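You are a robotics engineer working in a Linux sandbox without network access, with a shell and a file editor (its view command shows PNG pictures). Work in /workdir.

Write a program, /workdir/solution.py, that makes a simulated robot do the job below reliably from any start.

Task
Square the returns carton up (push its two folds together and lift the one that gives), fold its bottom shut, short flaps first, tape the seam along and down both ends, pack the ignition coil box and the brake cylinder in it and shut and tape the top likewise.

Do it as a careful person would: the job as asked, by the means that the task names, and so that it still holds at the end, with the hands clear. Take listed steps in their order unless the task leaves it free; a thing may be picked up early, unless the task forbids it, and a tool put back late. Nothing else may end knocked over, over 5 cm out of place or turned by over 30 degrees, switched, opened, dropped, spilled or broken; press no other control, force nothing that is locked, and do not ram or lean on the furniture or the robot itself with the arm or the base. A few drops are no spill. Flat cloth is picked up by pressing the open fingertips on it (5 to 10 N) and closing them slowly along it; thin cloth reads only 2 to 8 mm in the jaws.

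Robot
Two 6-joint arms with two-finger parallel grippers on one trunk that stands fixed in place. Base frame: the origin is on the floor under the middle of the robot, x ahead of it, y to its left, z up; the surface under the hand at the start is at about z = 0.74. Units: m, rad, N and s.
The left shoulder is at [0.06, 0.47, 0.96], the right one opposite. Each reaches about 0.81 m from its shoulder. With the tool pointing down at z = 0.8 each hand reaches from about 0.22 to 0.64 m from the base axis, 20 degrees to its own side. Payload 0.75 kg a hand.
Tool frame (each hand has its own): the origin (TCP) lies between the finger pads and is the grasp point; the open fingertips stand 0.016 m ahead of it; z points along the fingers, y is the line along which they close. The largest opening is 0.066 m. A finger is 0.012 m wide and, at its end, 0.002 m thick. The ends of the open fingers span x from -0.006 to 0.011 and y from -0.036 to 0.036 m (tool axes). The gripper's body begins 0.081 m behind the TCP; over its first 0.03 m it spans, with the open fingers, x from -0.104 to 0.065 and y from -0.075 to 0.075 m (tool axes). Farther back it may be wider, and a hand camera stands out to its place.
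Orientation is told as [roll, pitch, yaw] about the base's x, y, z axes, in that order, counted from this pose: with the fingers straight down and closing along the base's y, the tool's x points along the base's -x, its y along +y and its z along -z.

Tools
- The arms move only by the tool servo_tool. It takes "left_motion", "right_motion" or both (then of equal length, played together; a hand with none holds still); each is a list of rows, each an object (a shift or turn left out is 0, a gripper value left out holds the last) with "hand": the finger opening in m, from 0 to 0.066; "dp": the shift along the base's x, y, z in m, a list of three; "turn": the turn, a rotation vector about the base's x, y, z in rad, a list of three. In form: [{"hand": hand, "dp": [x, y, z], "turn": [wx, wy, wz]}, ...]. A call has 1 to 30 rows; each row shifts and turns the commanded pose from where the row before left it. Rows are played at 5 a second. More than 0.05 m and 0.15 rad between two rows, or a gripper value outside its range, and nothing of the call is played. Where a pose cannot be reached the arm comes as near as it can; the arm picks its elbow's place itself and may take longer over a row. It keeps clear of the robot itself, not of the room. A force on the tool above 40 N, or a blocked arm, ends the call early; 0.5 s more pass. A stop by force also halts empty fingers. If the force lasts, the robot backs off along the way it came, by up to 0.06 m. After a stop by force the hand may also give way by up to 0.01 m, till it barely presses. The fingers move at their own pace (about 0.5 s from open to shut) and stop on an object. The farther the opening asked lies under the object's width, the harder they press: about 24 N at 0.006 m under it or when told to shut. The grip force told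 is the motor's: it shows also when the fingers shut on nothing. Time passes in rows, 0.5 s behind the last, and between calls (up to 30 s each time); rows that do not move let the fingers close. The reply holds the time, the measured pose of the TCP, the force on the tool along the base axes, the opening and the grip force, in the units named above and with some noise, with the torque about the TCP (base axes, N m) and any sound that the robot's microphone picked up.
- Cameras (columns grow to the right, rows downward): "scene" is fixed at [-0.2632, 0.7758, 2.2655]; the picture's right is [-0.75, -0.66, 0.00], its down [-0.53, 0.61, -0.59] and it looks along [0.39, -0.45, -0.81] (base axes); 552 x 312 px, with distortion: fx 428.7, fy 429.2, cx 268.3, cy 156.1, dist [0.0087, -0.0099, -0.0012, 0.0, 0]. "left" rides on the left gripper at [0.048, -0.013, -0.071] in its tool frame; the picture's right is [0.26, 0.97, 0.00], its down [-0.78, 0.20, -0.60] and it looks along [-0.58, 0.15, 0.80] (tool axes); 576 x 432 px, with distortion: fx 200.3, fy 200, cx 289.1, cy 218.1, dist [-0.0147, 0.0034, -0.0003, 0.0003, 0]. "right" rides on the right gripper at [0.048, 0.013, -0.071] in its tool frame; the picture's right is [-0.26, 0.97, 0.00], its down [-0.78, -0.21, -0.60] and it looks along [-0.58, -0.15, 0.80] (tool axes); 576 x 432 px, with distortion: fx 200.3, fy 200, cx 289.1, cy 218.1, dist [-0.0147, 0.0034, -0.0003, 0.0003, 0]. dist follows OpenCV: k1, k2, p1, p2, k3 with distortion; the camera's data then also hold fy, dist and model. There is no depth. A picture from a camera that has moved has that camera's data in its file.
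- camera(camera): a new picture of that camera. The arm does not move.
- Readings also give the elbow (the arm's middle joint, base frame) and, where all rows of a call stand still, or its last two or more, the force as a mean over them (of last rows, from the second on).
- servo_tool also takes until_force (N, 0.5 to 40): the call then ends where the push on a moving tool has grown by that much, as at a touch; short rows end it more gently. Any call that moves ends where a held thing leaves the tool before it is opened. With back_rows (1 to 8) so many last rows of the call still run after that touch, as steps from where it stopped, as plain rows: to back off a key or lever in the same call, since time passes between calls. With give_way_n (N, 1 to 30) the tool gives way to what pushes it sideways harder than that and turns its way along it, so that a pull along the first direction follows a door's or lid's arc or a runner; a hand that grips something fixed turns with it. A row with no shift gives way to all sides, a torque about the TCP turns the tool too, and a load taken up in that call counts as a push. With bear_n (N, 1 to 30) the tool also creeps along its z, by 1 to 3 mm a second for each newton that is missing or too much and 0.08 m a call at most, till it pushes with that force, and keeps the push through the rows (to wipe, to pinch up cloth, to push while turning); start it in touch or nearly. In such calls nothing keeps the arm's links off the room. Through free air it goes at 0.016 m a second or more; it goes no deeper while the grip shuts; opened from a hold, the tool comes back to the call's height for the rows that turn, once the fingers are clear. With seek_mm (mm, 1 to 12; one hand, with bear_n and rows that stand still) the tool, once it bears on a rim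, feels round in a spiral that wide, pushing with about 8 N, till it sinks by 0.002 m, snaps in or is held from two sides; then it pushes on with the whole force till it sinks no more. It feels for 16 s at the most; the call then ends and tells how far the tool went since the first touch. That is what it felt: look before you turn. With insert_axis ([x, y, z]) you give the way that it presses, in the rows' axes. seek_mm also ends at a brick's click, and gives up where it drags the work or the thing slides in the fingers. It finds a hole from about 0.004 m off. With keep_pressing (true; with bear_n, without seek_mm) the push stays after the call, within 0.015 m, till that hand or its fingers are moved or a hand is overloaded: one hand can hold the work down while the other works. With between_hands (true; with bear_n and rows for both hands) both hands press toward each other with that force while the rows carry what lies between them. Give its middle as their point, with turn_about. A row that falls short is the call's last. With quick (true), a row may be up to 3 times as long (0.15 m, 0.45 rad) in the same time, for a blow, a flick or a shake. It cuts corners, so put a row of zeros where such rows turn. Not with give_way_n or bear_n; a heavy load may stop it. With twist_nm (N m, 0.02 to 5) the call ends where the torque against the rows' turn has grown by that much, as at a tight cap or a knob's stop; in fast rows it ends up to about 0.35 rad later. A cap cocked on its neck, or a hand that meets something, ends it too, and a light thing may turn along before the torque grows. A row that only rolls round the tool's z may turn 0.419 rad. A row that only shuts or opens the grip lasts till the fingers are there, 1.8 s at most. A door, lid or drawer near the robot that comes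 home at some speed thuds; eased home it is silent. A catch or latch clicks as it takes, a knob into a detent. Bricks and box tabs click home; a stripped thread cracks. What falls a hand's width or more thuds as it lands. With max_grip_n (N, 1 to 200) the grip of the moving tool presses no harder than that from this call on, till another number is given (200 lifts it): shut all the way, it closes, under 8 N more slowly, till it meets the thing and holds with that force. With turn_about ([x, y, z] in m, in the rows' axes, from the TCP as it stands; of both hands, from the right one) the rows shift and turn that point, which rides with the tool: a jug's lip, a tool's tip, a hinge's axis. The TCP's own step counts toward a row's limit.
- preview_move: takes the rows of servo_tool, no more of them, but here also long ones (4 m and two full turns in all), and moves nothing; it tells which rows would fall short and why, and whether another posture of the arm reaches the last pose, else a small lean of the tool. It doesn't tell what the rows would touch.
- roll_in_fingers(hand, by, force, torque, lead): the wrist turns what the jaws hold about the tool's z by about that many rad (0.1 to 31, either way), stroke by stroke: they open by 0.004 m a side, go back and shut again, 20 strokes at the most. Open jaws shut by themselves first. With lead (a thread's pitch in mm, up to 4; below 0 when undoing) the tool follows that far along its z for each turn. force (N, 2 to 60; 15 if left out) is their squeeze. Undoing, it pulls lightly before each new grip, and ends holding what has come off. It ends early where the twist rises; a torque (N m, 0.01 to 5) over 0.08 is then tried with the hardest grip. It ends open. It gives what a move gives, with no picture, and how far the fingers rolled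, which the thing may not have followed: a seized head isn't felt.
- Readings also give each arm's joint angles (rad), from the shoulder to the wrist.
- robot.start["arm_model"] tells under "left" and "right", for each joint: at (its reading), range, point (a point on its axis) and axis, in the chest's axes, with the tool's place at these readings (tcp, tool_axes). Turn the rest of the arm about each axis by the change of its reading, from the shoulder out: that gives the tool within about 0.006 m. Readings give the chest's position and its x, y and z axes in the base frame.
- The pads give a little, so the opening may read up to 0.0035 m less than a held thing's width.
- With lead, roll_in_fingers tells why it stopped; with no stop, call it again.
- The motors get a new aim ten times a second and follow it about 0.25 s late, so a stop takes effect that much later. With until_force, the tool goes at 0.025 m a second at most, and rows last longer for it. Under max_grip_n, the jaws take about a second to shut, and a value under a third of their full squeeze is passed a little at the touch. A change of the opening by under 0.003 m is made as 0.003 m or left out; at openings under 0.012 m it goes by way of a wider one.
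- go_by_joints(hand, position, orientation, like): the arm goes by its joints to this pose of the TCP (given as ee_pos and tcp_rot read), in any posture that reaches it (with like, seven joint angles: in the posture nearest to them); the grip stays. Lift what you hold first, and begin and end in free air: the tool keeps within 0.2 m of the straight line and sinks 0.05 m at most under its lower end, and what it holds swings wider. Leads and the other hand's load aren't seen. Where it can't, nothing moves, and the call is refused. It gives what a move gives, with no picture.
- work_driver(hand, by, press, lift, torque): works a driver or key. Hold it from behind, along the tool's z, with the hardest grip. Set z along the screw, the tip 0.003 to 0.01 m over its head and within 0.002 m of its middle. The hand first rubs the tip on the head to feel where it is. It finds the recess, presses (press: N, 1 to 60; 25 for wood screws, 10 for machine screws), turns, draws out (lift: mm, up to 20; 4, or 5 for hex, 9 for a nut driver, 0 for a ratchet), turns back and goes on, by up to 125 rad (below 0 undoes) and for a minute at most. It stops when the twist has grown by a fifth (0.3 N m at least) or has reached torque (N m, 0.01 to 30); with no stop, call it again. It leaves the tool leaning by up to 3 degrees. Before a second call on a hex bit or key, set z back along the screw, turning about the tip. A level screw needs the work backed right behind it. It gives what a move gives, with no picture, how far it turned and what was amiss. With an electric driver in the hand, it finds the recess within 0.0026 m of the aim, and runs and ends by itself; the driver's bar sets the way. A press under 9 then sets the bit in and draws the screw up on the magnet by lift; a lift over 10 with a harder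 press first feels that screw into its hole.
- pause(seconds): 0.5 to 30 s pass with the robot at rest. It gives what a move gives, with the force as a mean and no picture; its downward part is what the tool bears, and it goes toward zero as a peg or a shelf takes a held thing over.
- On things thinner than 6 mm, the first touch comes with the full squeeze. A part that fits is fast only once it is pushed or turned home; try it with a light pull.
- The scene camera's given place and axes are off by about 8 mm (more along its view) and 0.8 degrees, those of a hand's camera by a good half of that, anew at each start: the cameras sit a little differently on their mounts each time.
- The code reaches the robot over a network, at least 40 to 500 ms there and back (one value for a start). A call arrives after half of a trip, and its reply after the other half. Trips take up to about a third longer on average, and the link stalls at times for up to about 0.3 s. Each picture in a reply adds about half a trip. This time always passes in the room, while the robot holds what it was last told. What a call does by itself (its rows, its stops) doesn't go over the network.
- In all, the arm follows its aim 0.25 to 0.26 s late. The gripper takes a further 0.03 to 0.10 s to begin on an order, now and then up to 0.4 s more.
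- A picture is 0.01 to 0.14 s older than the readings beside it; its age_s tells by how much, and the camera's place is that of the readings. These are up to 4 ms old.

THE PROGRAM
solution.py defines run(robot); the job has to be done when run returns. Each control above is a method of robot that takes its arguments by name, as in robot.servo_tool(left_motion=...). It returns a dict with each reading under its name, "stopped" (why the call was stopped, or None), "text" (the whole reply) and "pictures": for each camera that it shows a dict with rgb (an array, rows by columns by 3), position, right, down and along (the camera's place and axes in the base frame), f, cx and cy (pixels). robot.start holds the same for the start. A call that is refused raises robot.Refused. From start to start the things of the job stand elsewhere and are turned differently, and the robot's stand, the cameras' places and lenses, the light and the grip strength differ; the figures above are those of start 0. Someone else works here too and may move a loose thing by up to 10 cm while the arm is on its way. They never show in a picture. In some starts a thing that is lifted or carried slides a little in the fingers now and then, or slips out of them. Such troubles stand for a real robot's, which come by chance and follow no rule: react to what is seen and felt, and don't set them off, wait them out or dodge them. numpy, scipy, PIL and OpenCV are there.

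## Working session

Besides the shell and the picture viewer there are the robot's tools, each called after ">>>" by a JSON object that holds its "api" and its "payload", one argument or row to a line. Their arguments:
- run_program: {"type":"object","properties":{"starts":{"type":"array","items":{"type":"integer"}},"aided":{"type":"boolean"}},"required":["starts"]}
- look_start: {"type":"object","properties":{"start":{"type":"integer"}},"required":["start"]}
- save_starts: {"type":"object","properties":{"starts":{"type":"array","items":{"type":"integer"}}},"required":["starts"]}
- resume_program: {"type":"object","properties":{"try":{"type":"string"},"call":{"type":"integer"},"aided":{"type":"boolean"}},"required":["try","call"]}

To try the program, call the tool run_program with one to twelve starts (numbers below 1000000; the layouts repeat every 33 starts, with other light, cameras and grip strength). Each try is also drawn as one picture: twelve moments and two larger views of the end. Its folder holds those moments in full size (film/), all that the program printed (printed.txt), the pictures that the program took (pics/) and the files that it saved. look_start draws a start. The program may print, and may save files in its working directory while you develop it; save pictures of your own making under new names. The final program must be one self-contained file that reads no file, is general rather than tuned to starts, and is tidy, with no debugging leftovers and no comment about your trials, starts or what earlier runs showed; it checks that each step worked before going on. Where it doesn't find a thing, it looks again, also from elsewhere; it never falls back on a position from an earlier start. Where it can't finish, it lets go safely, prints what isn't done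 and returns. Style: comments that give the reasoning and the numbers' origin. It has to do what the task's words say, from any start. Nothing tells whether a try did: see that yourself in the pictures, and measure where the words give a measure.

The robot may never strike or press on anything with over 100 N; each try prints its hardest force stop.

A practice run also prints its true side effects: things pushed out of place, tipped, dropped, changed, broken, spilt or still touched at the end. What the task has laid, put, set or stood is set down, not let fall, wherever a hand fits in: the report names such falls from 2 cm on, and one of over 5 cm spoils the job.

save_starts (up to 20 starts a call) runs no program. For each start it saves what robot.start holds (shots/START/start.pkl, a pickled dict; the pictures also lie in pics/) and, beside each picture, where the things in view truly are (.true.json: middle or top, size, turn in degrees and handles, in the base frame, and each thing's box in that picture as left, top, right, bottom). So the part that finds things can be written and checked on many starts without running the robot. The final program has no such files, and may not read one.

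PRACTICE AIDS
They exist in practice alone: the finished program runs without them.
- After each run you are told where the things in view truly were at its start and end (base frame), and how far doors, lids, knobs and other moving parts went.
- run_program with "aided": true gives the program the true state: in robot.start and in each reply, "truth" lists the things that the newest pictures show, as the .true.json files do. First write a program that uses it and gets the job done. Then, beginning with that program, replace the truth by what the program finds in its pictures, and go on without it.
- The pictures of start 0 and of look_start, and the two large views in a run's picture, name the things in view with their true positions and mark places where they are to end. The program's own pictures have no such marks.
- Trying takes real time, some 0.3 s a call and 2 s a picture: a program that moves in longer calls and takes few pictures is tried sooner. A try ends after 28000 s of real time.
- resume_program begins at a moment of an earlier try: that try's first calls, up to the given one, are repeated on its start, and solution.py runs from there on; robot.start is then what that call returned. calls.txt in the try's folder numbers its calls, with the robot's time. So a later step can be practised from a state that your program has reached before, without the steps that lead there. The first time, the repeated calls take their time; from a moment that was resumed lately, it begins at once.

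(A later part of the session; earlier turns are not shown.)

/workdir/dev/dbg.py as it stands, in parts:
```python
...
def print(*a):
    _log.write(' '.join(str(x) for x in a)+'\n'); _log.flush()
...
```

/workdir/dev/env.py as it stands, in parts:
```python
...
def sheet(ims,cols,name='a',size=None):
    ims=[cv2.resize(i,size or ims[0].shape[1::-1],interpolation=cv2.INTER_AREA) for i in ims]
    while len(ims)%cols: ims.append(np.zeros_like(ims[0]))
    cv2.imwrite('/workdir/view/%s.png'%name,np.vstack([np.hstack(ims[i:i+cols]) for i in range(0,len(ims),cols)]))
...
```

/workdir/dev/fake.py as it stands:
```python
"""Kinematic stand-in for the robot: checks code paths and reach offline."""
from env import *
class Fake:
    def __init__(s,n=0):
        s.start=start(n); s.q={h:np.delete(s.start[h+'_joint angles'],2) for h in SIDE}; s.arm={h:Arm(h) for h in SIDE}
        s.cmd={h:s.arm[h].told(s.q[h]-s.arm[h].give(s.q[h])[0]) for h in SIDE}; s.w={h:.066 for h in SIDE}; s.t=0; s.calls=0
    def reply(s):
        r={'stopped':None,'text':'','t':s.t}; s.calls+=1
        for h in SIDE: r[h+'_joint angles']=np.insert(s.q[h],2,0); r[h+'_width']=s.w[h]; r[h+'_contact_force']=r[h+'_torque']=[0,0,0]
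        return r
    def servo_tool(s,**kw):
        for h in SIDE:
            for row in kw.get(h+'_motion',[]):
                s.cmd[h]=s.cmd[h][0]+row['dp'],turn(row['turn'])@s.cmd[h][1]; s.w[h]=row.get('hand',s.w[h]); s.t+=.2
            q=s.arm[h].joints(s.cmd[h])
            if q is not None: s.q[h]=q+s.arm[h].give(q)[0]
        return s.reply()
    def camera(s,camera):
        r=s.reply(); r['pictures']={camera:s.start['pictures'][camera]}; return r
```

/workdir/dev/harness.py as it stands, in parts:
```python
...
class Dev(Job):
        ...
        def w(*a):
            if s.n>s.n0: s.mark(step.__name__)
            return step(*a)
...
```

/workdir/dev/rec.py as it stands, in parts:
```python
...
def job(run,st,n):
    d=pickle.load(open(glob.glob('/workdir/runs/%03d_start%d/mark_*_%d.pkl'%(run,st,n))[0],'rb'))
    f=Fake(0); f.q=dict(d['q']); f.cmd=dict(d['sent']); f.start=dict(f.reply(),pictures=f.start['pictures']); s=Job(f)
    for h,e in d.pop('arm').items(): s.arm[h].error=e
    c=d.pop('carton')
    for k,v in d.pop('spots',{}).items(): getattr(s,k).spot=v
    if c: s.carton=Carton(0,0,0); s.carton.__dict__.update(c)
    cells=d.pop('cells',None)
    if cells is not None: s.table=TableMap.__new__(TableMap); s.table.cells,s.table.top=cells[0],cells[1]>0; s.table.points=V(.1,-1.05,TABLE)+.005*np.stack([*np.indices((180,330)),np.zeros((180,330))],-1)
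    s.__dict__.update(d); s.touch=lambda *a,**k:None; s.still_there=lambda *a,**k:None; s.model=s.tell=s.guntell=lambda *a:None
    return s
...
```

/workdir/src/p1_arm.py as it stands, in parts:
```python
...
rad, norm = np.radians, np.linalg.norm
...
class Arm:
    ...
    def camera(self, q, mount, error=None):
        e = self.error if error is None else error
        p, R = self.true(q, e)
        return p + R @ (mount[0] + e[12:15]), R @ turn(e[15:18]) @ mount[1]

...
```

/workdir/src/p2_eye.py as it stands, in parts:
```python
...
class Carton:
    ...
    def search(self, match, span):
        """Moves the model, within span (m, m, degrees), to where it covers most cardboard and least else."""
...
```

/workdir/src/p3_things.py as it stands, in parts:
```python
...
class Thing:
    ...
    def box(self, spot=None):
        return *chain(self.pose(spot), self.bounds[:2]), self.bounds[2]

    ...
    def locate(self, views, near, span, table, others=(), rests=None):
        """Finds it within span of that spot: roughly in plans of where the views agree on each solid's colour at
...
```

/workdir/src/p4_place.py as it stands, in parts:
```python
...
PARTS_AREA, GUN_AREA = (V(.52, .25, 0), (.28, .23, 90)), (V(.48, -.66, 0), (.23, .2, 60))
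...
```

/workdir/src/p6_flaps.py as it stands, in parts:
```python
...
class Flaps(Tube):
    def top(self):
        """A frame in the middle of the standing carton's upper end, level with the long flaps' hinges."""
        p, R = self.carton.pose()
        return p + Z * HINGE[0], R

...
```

```bash
cd /workdir/dev && cat > picks.py <<'EOF'
"""every part pick: tool direction, grip width, where the TCP is in the part's true frame, outcome"""
import re,glob,sys,numpy as np
for f in sorted(sum([glob.glob('/workdir/runs/%s_start*/loud.txt'%r) for r in sys.argv[2:]],[])):
    L=open(f).read().split('\n')
    for i,l in enumerate(L):
        m=re.match(r'  plan (\w).*?\] \[.*?\] (\S+) \[(.*?)\]',l)
        if not m or m[1]!=sys.argv[1]: continue
        z=np.array(m[3].split(),float); rows=[x for x in L[i:i+30] if re.match(r'#\d+ \w+>move_part L',x)]
        if len(rows)<5: continue
        g=lambda x:(np.array(eval(re.search(r'L\((\S+)\)',x)[1])),int(re.search(r' w(\d+)',x)[1]),re.search(m[1]+r'\((\S+)\)y(-?\d+)',x))
        k=[j for j,x in enumerate(rows) if g(x)[1]<(46 if m[1]=='b' else 62)]
        if not k or not g(rows[k[0]-1])[2]: continue
        p,_,t=g(rows[k[0]-1]); w=g(rows[k[0]])[1]; c=np.array(eval(t[1])); a=np.radians(int(t[2])); R=np.array([[np.cos(a),np.sin(a),0],[-np.sin(a),np.cos(a),0],[0,0,1]])
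        zz=R@z; tip=R@(p-c)+16*zz; tip[2]+=c[2]-740; s=1 if zz[1]>=0 else -1
        nxt=' '.join(L[i+1:i+32]).split('  plan')[0].split('\n- ')[0]; out='NOTBETWEEN' if 'not between' in nxt else 'LEFT' if 'held thing left' in nxt else ''
        print(f.split('/')[3].replace('start',''),'tilt%.0f lean%.0f'%(np.degrees(np.arcsin(abs(zz[0]))),np.degrees(np.arctan2(abs(zz[1]),-zz[2]))),'tip y%.0f z%.0f'%(tip[1]*s,tip[2]),'w',w,out)
EOF
python3 picks.py b 097 098 101 | sort -k3,3 -s | awk '{printf "%s | ", $0; if (NR%2==0) print ""}'
```

```text
101_28 tilt10 lean0 tip y2 z18 w 31  | 101_29 tilt0 lean0 tip y-3 z15 w 32  | 
101_31 tilt0 lean0 tip y3 z16 w 32  | 101_44 tilt0 lean0 tip y3 z18 w 31  | 
101_55 tilt0 lean0 tip y-1 z16 w 32  | 101_25 tilt15 lean10 tip y8 z24 w 31  | 
101_31 tilt0 lean10 tip y3 z19 w 35  | 101_44 tilt1 lean10 tip y5 z15 w 36  | 
101_5 tilt15 lean10 tip y3 z18 w 31  | 101_59 tilt0 lean10 tip y-0 z16 w 31  | 
101_28 tilt16 lean19 tip y2 z18 w 30  | 101_28 tilt15 lean20 tip y4 z17 w 36 LEFT | 
101_28 tilt15 lean20 tip y-57 z17 w 0 NOTBETWEEN | 101_28 tilt15 lean20 tip y6 z20 w 35 LEFT | 
101_28 tilt15 lean20 tip y3 z16 w 35 LEFT | 101_49 tilt11 lean22 tip y6 z24 w 30  | 
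101_49 tilt9 lean23 tip y5 z18 w 36 LEFT | 101_49 tilt9 lean23 tip y6 z19 w 36 NOTBETWEEN | 
101_54 tilt19 lean26 tip y4 z17 w 31  | 101_5 tilt21 lean30 tip y11 z21 w 35  | 
101_59 tilt1 lean30 tip y13 z17 w 32  | 101_25 tilt2 lean32 tip y6 z21 w 31  | 
101_27 tilt19 lean4 tip y1 z23 w 30  | 101_5 tilt30 lean5 tip y4 z14 w 0 NOTBETWEEN | 
```

```bash
cd /workdir/runs; for s in 27 31 32; do echo == $s; grep -E "TROUBLE|plan |=====" 101_start$s/log.txt | cut -c1-150 | sed -E 's/ +/ /g' | grep -v '===== [0-7] ' | head -12; done; grep -E "move_part|rake|retreat|set_down" 101_start27/loud.txt | awk -F'[# ]' '$2>470' | sed -E 's/ b\([^)]*\)y-?[0-9]+//' | cut -c1-100 | head -24; cat ../dev/plan.py
```

```text
== 27
===== 8 packing the brake cylinder
 plan brake cylinder [ 0.5852 0.1882 79.4029] [ 0.3309 -0.0396 -1.234 ] 0.0049 [ 0. -0.34 -0.94] [1.32 1.28]
===== 9 packing the ignition coil box
 plan ignition coil box [ 0.7183 0.2756 83.6378] None
 plan ignition coil box [ 0.7183 0.2756 83.6378] None
 plan ignition coil box [ 0.699 0.3123 41.5307] None
 plan ignition coil box [ 0.699 0.3123 41.5307] [0.46 0.34 0. ] -0.0025 [ 0.71 0. -0.71] [1.45 0.81]
!! TROUBLE pack a move was cut short (stopped in row 4 (left hand): the force on the tool passed its limit at 40 N (the readings are from after the st
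!! TROUBLE pack the left hand is not free
!! TROUBLE pack the left hand is not free
!! TROUBLE pack the left hand is not free
===== 12 end
== 31
 plan brake cylinder [ 0.4273 0.1591 -81.2717] [0.5 0.3 0. ] 0.0198 [ 0. 0. -1.] [1.15 1.13]
===== 8 packing the brake cylinder
 plan brake cylinder [ 0.5006 0.3024 -0.1011] [ 0.3319 -0.0413 0.1767] 0.0083 [ 0. -0.17 -0.98] [1.1 1.33]
===== 9 packing the ignition coil box
 plan ignition coil box [ 0.5473 0.1381 79.3882] [0.3315 0.0142 0.1462] 0.0010 [-0.26 0. -0.97] [1.38 1.32]
!! TROUBLE pack the ignition coil box is not between the fingers
 plan ignition coil box [ 0.5908 0.048 89.5566] None
 plan ignition coil box [ 0.5908 0.048 89.5566] None
!! TROUBLE pack the ignition coil box is out of reach
 plan ignition coil box [ 0.5856 0.0509 82.5486] None
 plan ignition coil box [ 0.5856 0.0509 82.5486] None
!! TROUBLE pack the ignition coil box is out of reach
== 32
 plan ignition coil box [ 0.4267 0.1321 -16.9832] [0.52 0.28 0. ] 0.0194 [ 0. 0. -1.] [1.2 1.19]
===== 8 packing the brake cylinder
 plan brake cylinder [ 0.9249 0.2023 -129.4752] None
 plan brake cylinder [ 0.9249 0.2023 -129.4752] None
!! TROUBLE pack the brake cylinder is out of reach
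 plan brake cylinder [ 0.9133 0.093 -108.582 ] None
 plan brake cylinder [ 0.9133 0.093 -108.582 ] None
!! TROUBLE pack the brake cylinder is out of reach
 plan brake cylinder [ 0.949 0.2065 -127.6319] None
 plan brake cylinder [ 0.949 0.2065 -127.6319] None
!! TROUBLE pack the brake cylinder is out of reach
===== 12 end
#477 rake_nearer>travel L(713,284,839) e2,2,0 F2,0,2 w0 i(758,304,767)y84
#479 move_aside>rake_nearer L(751,277,813) e-1,0,0 F-16,6,2 w0 i(758,304,767)y84
#480 move_aside>rake_nearer L(755,275,808) e3,-2,9 F-3,0,11 w0 i(758,304,767)y84
#481 move_aside>rake_nearer L(635,289,808) e3,-2,9 F5,-2,3 w0 i(699,306,767)y42
#482 move_aside>rake_nearer L(642,289,850) e0,0,1 F1,0,-4 w0 i(699,306,767)y42
#499 move_part>travel L(664,282,856) e0,0,1 F-12,8,1 w66 i(699,306,767)y42
#501 move_part>settle L(664,282,855) e0,0,1 F-11,6,2 w66 i(699,306,767)y42
#502 move_aside>move_part L(690,306,781) e-1,1,-1 F-13,6,3 w66 i(699,306,767)y42
#503 move_aside>move_part L(691,305,779) e0,0,-1 F-14,6,4 w66 i(699,306,767)y42
#504 move_aside>move_part L(693,304,780) e2,-1,1 F-4,2,3 w50 i(699,307,767)y42
#505 move_aside>move_part L(693,304,780) e2,-1,1 F-4,2,4 w50 i(699,307,767)y42
#506 move_aside>move_part L(679,301,782) e0,0,0 F-8,4,0 w50 i(685,304,768)y42
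#507 retreat>retreat L(683,298,789) e4,-2,7 F2,-2,-7 w50 i(690,302,775)y42
#508 retreat>retreat R(350,-420,1090) e-1,0,1 F3,0,-1 w0 i(690,301,776)y42
#509 retreat>retreat L(676,302,787) e0,0,0 F-1,1,-1 w50 i(681,306,774)y42
#510 retreat>retreat L(672,303,798) e0,0,0 F4,-1,-2 w50 i(677,307,785)y43
#511 retreat>retreat R(351,-420,1224) e0,0,3 F-6,-1,-6 w0 i(677,307,785)y43
#513 set_down>travel L(667,298,790) e0,0,0 F-14,7,-2 w50 i(672,302,777)y42
#516 retreat>retreat L(673,297,800) e5,-2,9 F-2,0,-7 w50 i(679,300,787)y42
#517 retreat>retreat R(236,-115,1056) e0,0,0 F0,2,-3 w0 i(679,300,788)y42
#518 retreat>retreat L(668,299,816) e0,0,0 F-7,4,-1 w50 i(673,303,802)y43
#519 retreat>retreat L(670,298,850) e0,0,0 F0,-1,-1 w50 i(675,302,837)y42
#520 retreat>retreat R(224,-128,1185) e0,1,6 F0,-4,-4 w0 i(674,303,835)y43
#522 set_down>travel L(666,297,835) e0,0,0 F-4,2,-1 w50 i(671,302,822)y43
"""offline check of the part planner on the 33 layouts"""
from fake import *
import builtins
def LOG(*a): pass
Parts.plan.__globals__["LOG"]=lambda *a:None
def table(left,near=.17):
    t=TableMap.__new__(TableMap); t.points=V(.1,-1.05,TABLE)+.005*np.stack([*np.indices((180,330)),np.zeros((180,330))],-1); t.top=(t.points[...,1]<left-.015)&(t.points[...,0]>near); return t
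def setup(n):
    T=truth(n); s=Job(Fake(n)); s.touch=lambda *a,**k:None; s.still_there=lambda *a,**k:None; s.model=lambda *a:None
    for t in (s.coil,s.brake): t.spot=V(*T[t.name]['centre'][:2],T[t.name]['yaw']); s.things[t.name]=t.box()
    L=T.get('carton leaflet',dict(centre=(.7,-.2),yaw=-90)); yaw=L['yaw']+90; s.things.update(leaflet_boxes((*(V(*L['centre'][:2])-.097*heading(yaw,0)[:2]),yaw)))
    s.gun.spot=V(.45,-.62,10); s.things[s.gun.name]=s.gun.box()
    c=T.get('returns carton',dict(centre=(.36,-.1),yaw=-90)); yaw=c['yaw']+90; s.carton=Carton(*(V(*c['centre'][:2])-.085*heading(yaw+90,0)[:2]),yaw)
    s.table=table(json.load(open('edges.json'))[str(n)],.28 if n in(11,14,23) else .17)
    return s
if __name__=='__main__':
  for n in (list(map(int,sys.argv[1:])) or range(33)):
    try: s=setup(n)
    except KeyError as e: print(n,'no truth',e); continue
    t0=time.time(); o='%2d'%n; s.see_thing=lambda *a,**k:None
    def mv(part,grasp,pick,place,spot):
        global o; o+=' %s%.2f>(%.2f %.2f)'%(part.name[0],s.arm[LEFT].strain(s.arm[LEFT].joints(pick[1]),4),*spot[:2]); part.spot=spot; s.things[part.name]=part.box()
    def sw(part):
        global o; o+=' SWING'+part.name[0]; Parts.rake_nearer(s,part); s.things[part.name]=part.box()
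    s.move_part=mv; s.rake_nearer=sw; s.park(*SIDE)
    try:
        for p in (s.coil,s.brake):
            for i in range(3):
                if s.clear_table(p): break
        s.carton=Carton(*s.middle_spot(),True,90,90,0).but(long=-27); s.see_carton=lambda *a:s.carton; s.see_packed=lambda p:s.in_carton(p.spot); o+=' ||'
        for p,y in ((s.brake,-.043),(s.coil,.014)):
            for i in range(4):
                if s.pack(p,y,.05): break
    except Trouble as e: o+=' TROUBLE %s'%e
    print(o,'%.0fs'%(time.time()-t0))
```

```bash
cd /workdir/runs; grep -E "find b|survey|see_packed|plan b|still there b" 101_start32/log.txt | sed -E 's/ +/ /g' | cut -c1-100 | head -20; cd ../dev; python3 - <<'EOF'
from rec import *
ns=[n for n in lst(101,32,'find') if 90<n<102 or 435<n<462]; ims=[]
for n in ns[:6]:
    v=ld(101,32,n); t=v.T.get('brake cylinder'); print(n,t and (t['centre'],t['yaw'])); ims.append(v.rgb[:,:,::-1])
sheet(ims,3,size=(480,360))
EOF
```

```text
 survey tape gun [ 0.352 -0.6597 -20.0194] 0.82
 survey ignition coil box [ 0.4271 0.1331 -14.5967] 0.62
 survey brake cylinder [ 0.8696 0.3721 -42.3983] 0.91
 find brake cylinder [ 0.9131 0.2659 -67.9706] 0.57
 see_packed brake cylinder [ 0.2653 -0.1297 13.3333] 0.0
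 find brake cylinder [ 0.9249 0.2023 -129.4752] 0.95
 plan brake cylinder [ 0.9249 0.2023 -129.4752] None
 plan brake cylinder [ 0.9249 0.2023 -129.4752] None
 see_packed brake cylinder [ 0.2636 -0.1208 8.8889] 0.0
 find brake cylinder [ 0.9133 0.093 -108.582 ] 0.76
 plan brake cylinder [ 0.9133 0.093 -108.582 ] None
 plan brake cylinder [ 0.9133 0.093 -108.582 ] None
 see_packed brake cylinder [ 0.2636 -0.1208 8.8889] 0.0
 find brake cylinder [ 0.949 0.2065 -127.6319] 0.96
 plan brake cylinder [ 0.949 0.2065 -127.6319] None
 plan brake cylinder [ 0.949 0.2065 -127.6319] None
92 ([0.634, 0.186, 0.763], 64.0)
94 ([0.634, 0.186, 0.763], 64.0)
97 ([0.634, 0.186, 0.763], 64.0)
99 None
439 ([0.634, 0.186, 0.763], 64.0)
441 ([0.634, 0.186, 0.763], 64.0)
```

View /workdir/view/a.png

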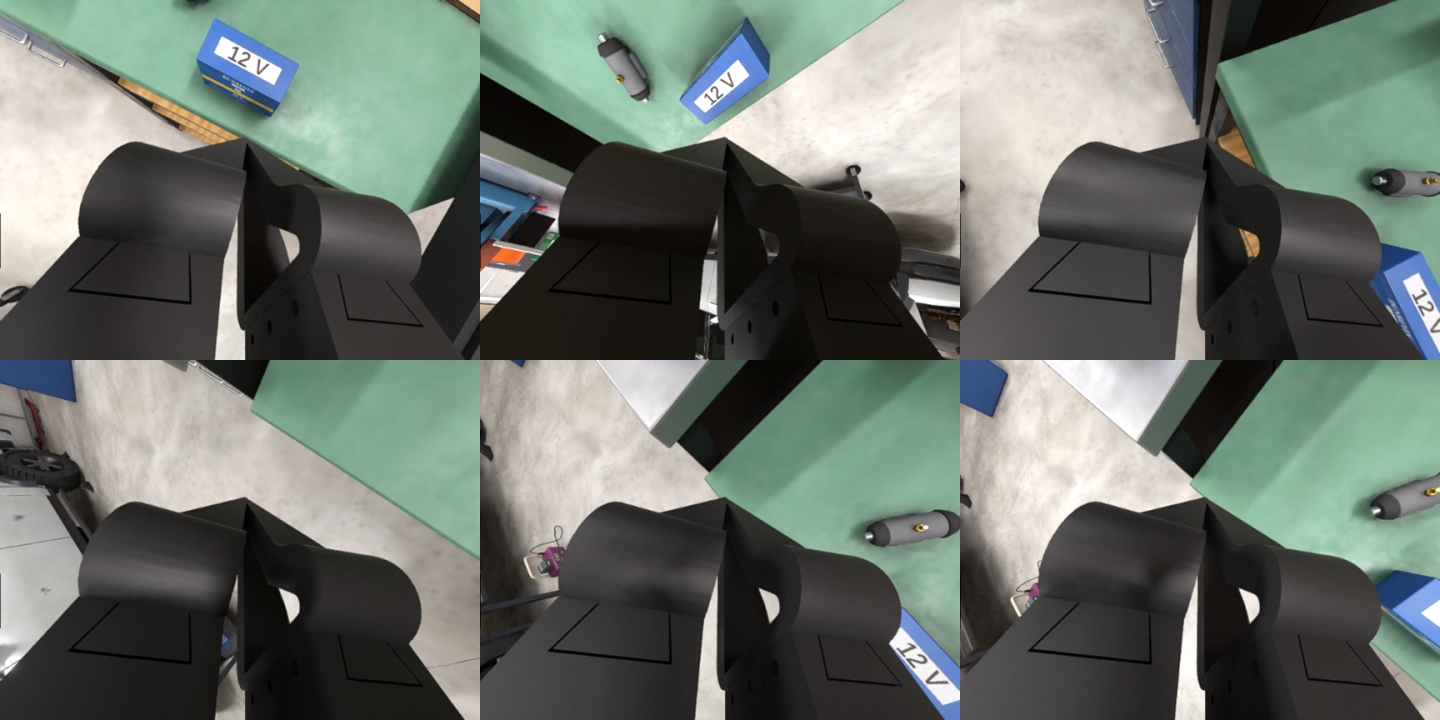

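```bash
cd /workdir/dev; python3 - <<'EOF'
from rec import *
ims=[]
for run,st in [(101,s) for s in (32,27,28,29,31,5,25,54,49,59,55,44)]+[(98,s) for s in (15,16,7,18,19,20,21,22,24,26)]+[(97,s) for s in (6,8)]:
    ms=sorted(int(f.split('_')[-1][:-4]) for f in glob.glob('/workdir/runs/%03d_start%d/mark_*'%(run,st))); t=job(run,st,ms[-1]).table
    im=np.zeros(t.top.shape+(3,),np.uint8); im[t.cells==1]=(0,160,0); im[t.cells==-1]=(90,90,90); im[t.top]+=np.uint8((90,0,0)); im=np.ascontiguousarray(im[::-1,::-1]); cv2.putText(im,str(st),(5,20),0,.7,(255,255,255),2); ims.append(im)
sheet(ims,5)
EOF
```

```text
(no output)
```

View /workdir/view/a.png

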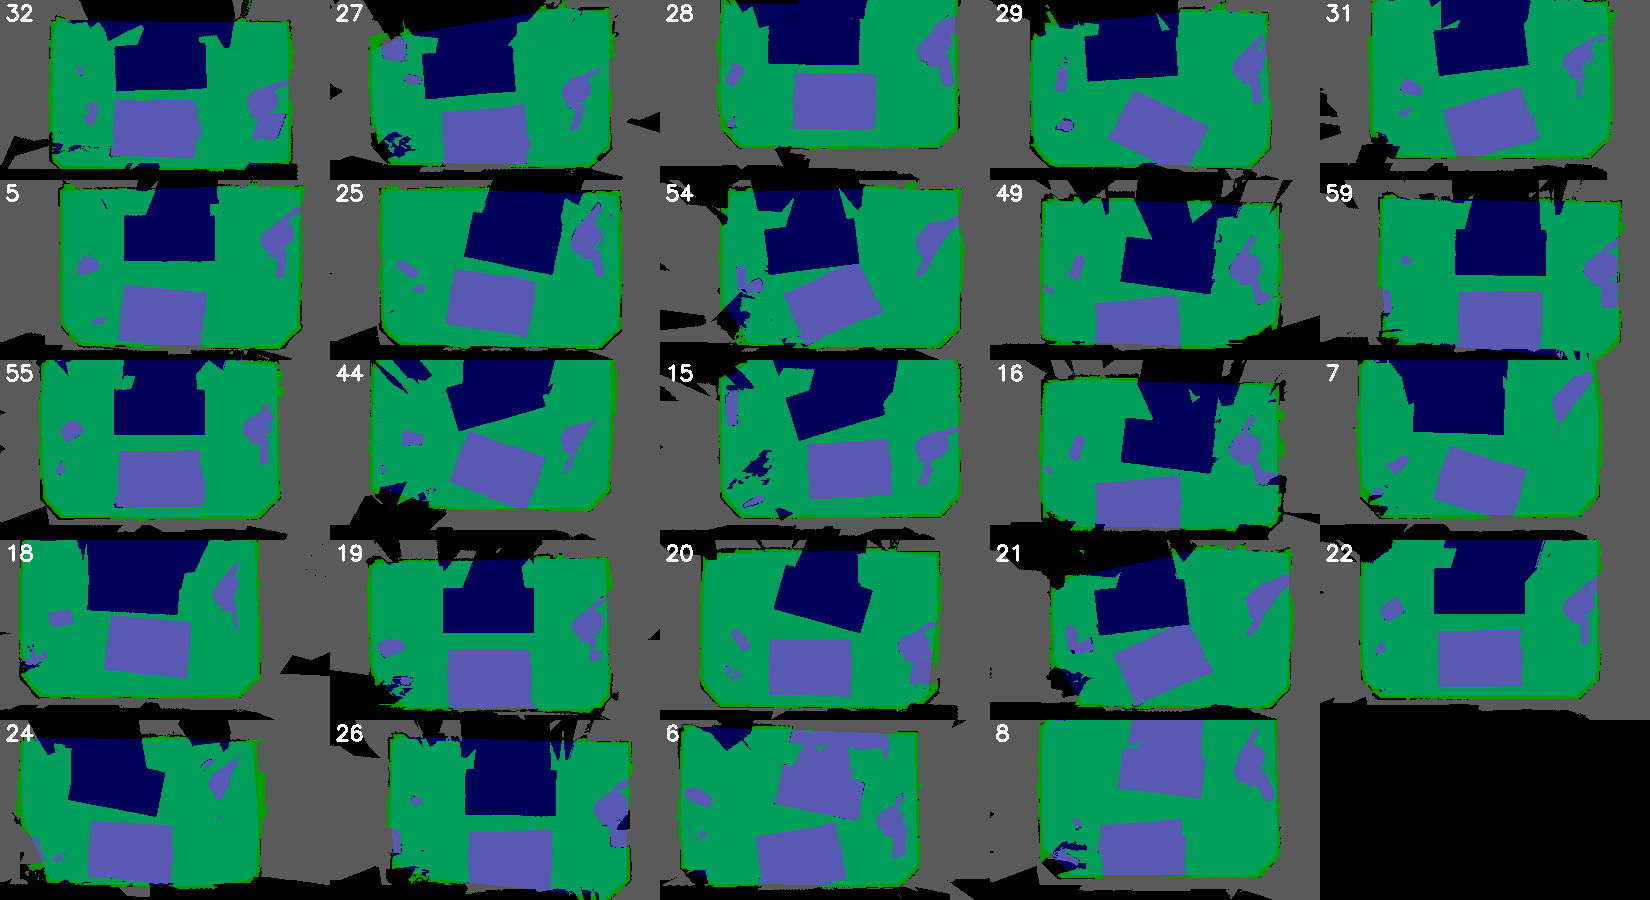

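```bash
cd /workdir/dev; cat > t_s.py <<'EOF'
"""the survey's locate, offline"""
import os; os.environ['Q']='1'
from rec import *
def survey(run,st,show=False):
    ms=sorted(int(f.split('_')[-1][:-4]) for f in glob.glob('/workdir/runs/%03d_start%d/mark_clear_table*'%(run,st))); s=job(run,st,ms[0])
    ns=lst(run,st,'calibrate')[-20:]+[n for n in lst(run,st,'survey') if n not in lst(run,st,'find')][-6:]; vs=[ld(run,st,n) for n in ns]; T={}
    for v in vs: v.pose=s.arm[v.hand].camera(v.q,v.mount); T.update(v.T)
    s.things={k:s.things[k] for k in ('leaflet','plate')}; o='%d'%st
    for thing,area,name in ((s.gun,GUN_AREA,'red tape gun'),(s.coil,PARTS_AREA,None),(s.brake,PARTS_AREA,None)):
        q=s.locate(thing,vs,*area); t=T.get(name or thing.name); s.things[thing.name]=thing.box()
        o+=' %s q%.2f e%d'%(thing.name[0],q,1e3*norm(thing.spot[:2]-(t['handles'][0] if name else t['centre'])[:2]) if t else -1)
    return o
if __name__=='__main__':
    L=[(101,s) for s in (32,27,28,29,31,5,25,54,49,59,55,44)]+[(98,s) for s in (15,16,7,18,19,20,21,22,24,26)]
    import multiprocessing as mp
    with mp.Pool(2) as p: R=p.starmap(survey,L[:int(sys.argv[1])])
    for i in range(0,len(R),2): print(' | '.join(R[i:i+2]))
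EOF
time python3 t_s.py 22
```

```text
32 t q0.84 e6 i q0.62 e3 b q0.62 e4 | 27 t q0.77 e3 i q0.52 e2 b q0.77 e6
28 t q0.73 e5 i q0.67 e2 b q0.58 e10 | 29 t q0.85 e2 i q0.69 e2 b q0.67 e4
31 t q0.83 e2 i q0.57 e5 b q0.80 e2 | 5 t q0.87 e4 i q0.58 e0 b q0.77 e0
25 t q0.78 e6 i q0.60 e3 b q0.87 e5 | 54 t q0.85 e3 i q0.73 e2 b q0.86 e8
49 t q0.78 e9 i q0.63 e7 b q0.65 e5 | 59 t q0.80 e7 i q0.60 e3 b q0.71 e2
55 t q0.88 e1 i q0.59 e1 b q0.68 e1 | 44 t q0.79 e5 i q0.51 e3 b q0.60 e2
15 t q0.84 e6 i q0.56 e5 b q0.70 e2 | 16 t q0.76 e8 i q0.64 e5 b q0.64 e3
7 t q0.75 e14 i q0.53 e5 b q0.65 e2 | 18 t q0.65 e5 i q0.52 e2 b q0.67 e5
19 t q0.87 e8 i q0.52 e7 b q0.72 e6 | 20 t q0.80 e5 i q0.69 e2 b q0.82 e1
21 t q0.81 e3 i q0.65 e2 b q0.70 e0 | 22 t q0.88 e1 i q0.58 e0 b q0.73 e2
24 t q0.59 e3 i q0.00 e409 b q0.77 e1 | 26 t q0.80 e8 i q0.60 e5 b q0.69 e3
real	0m59.792s
user	1m38.540s
sys	0m4.590s
```

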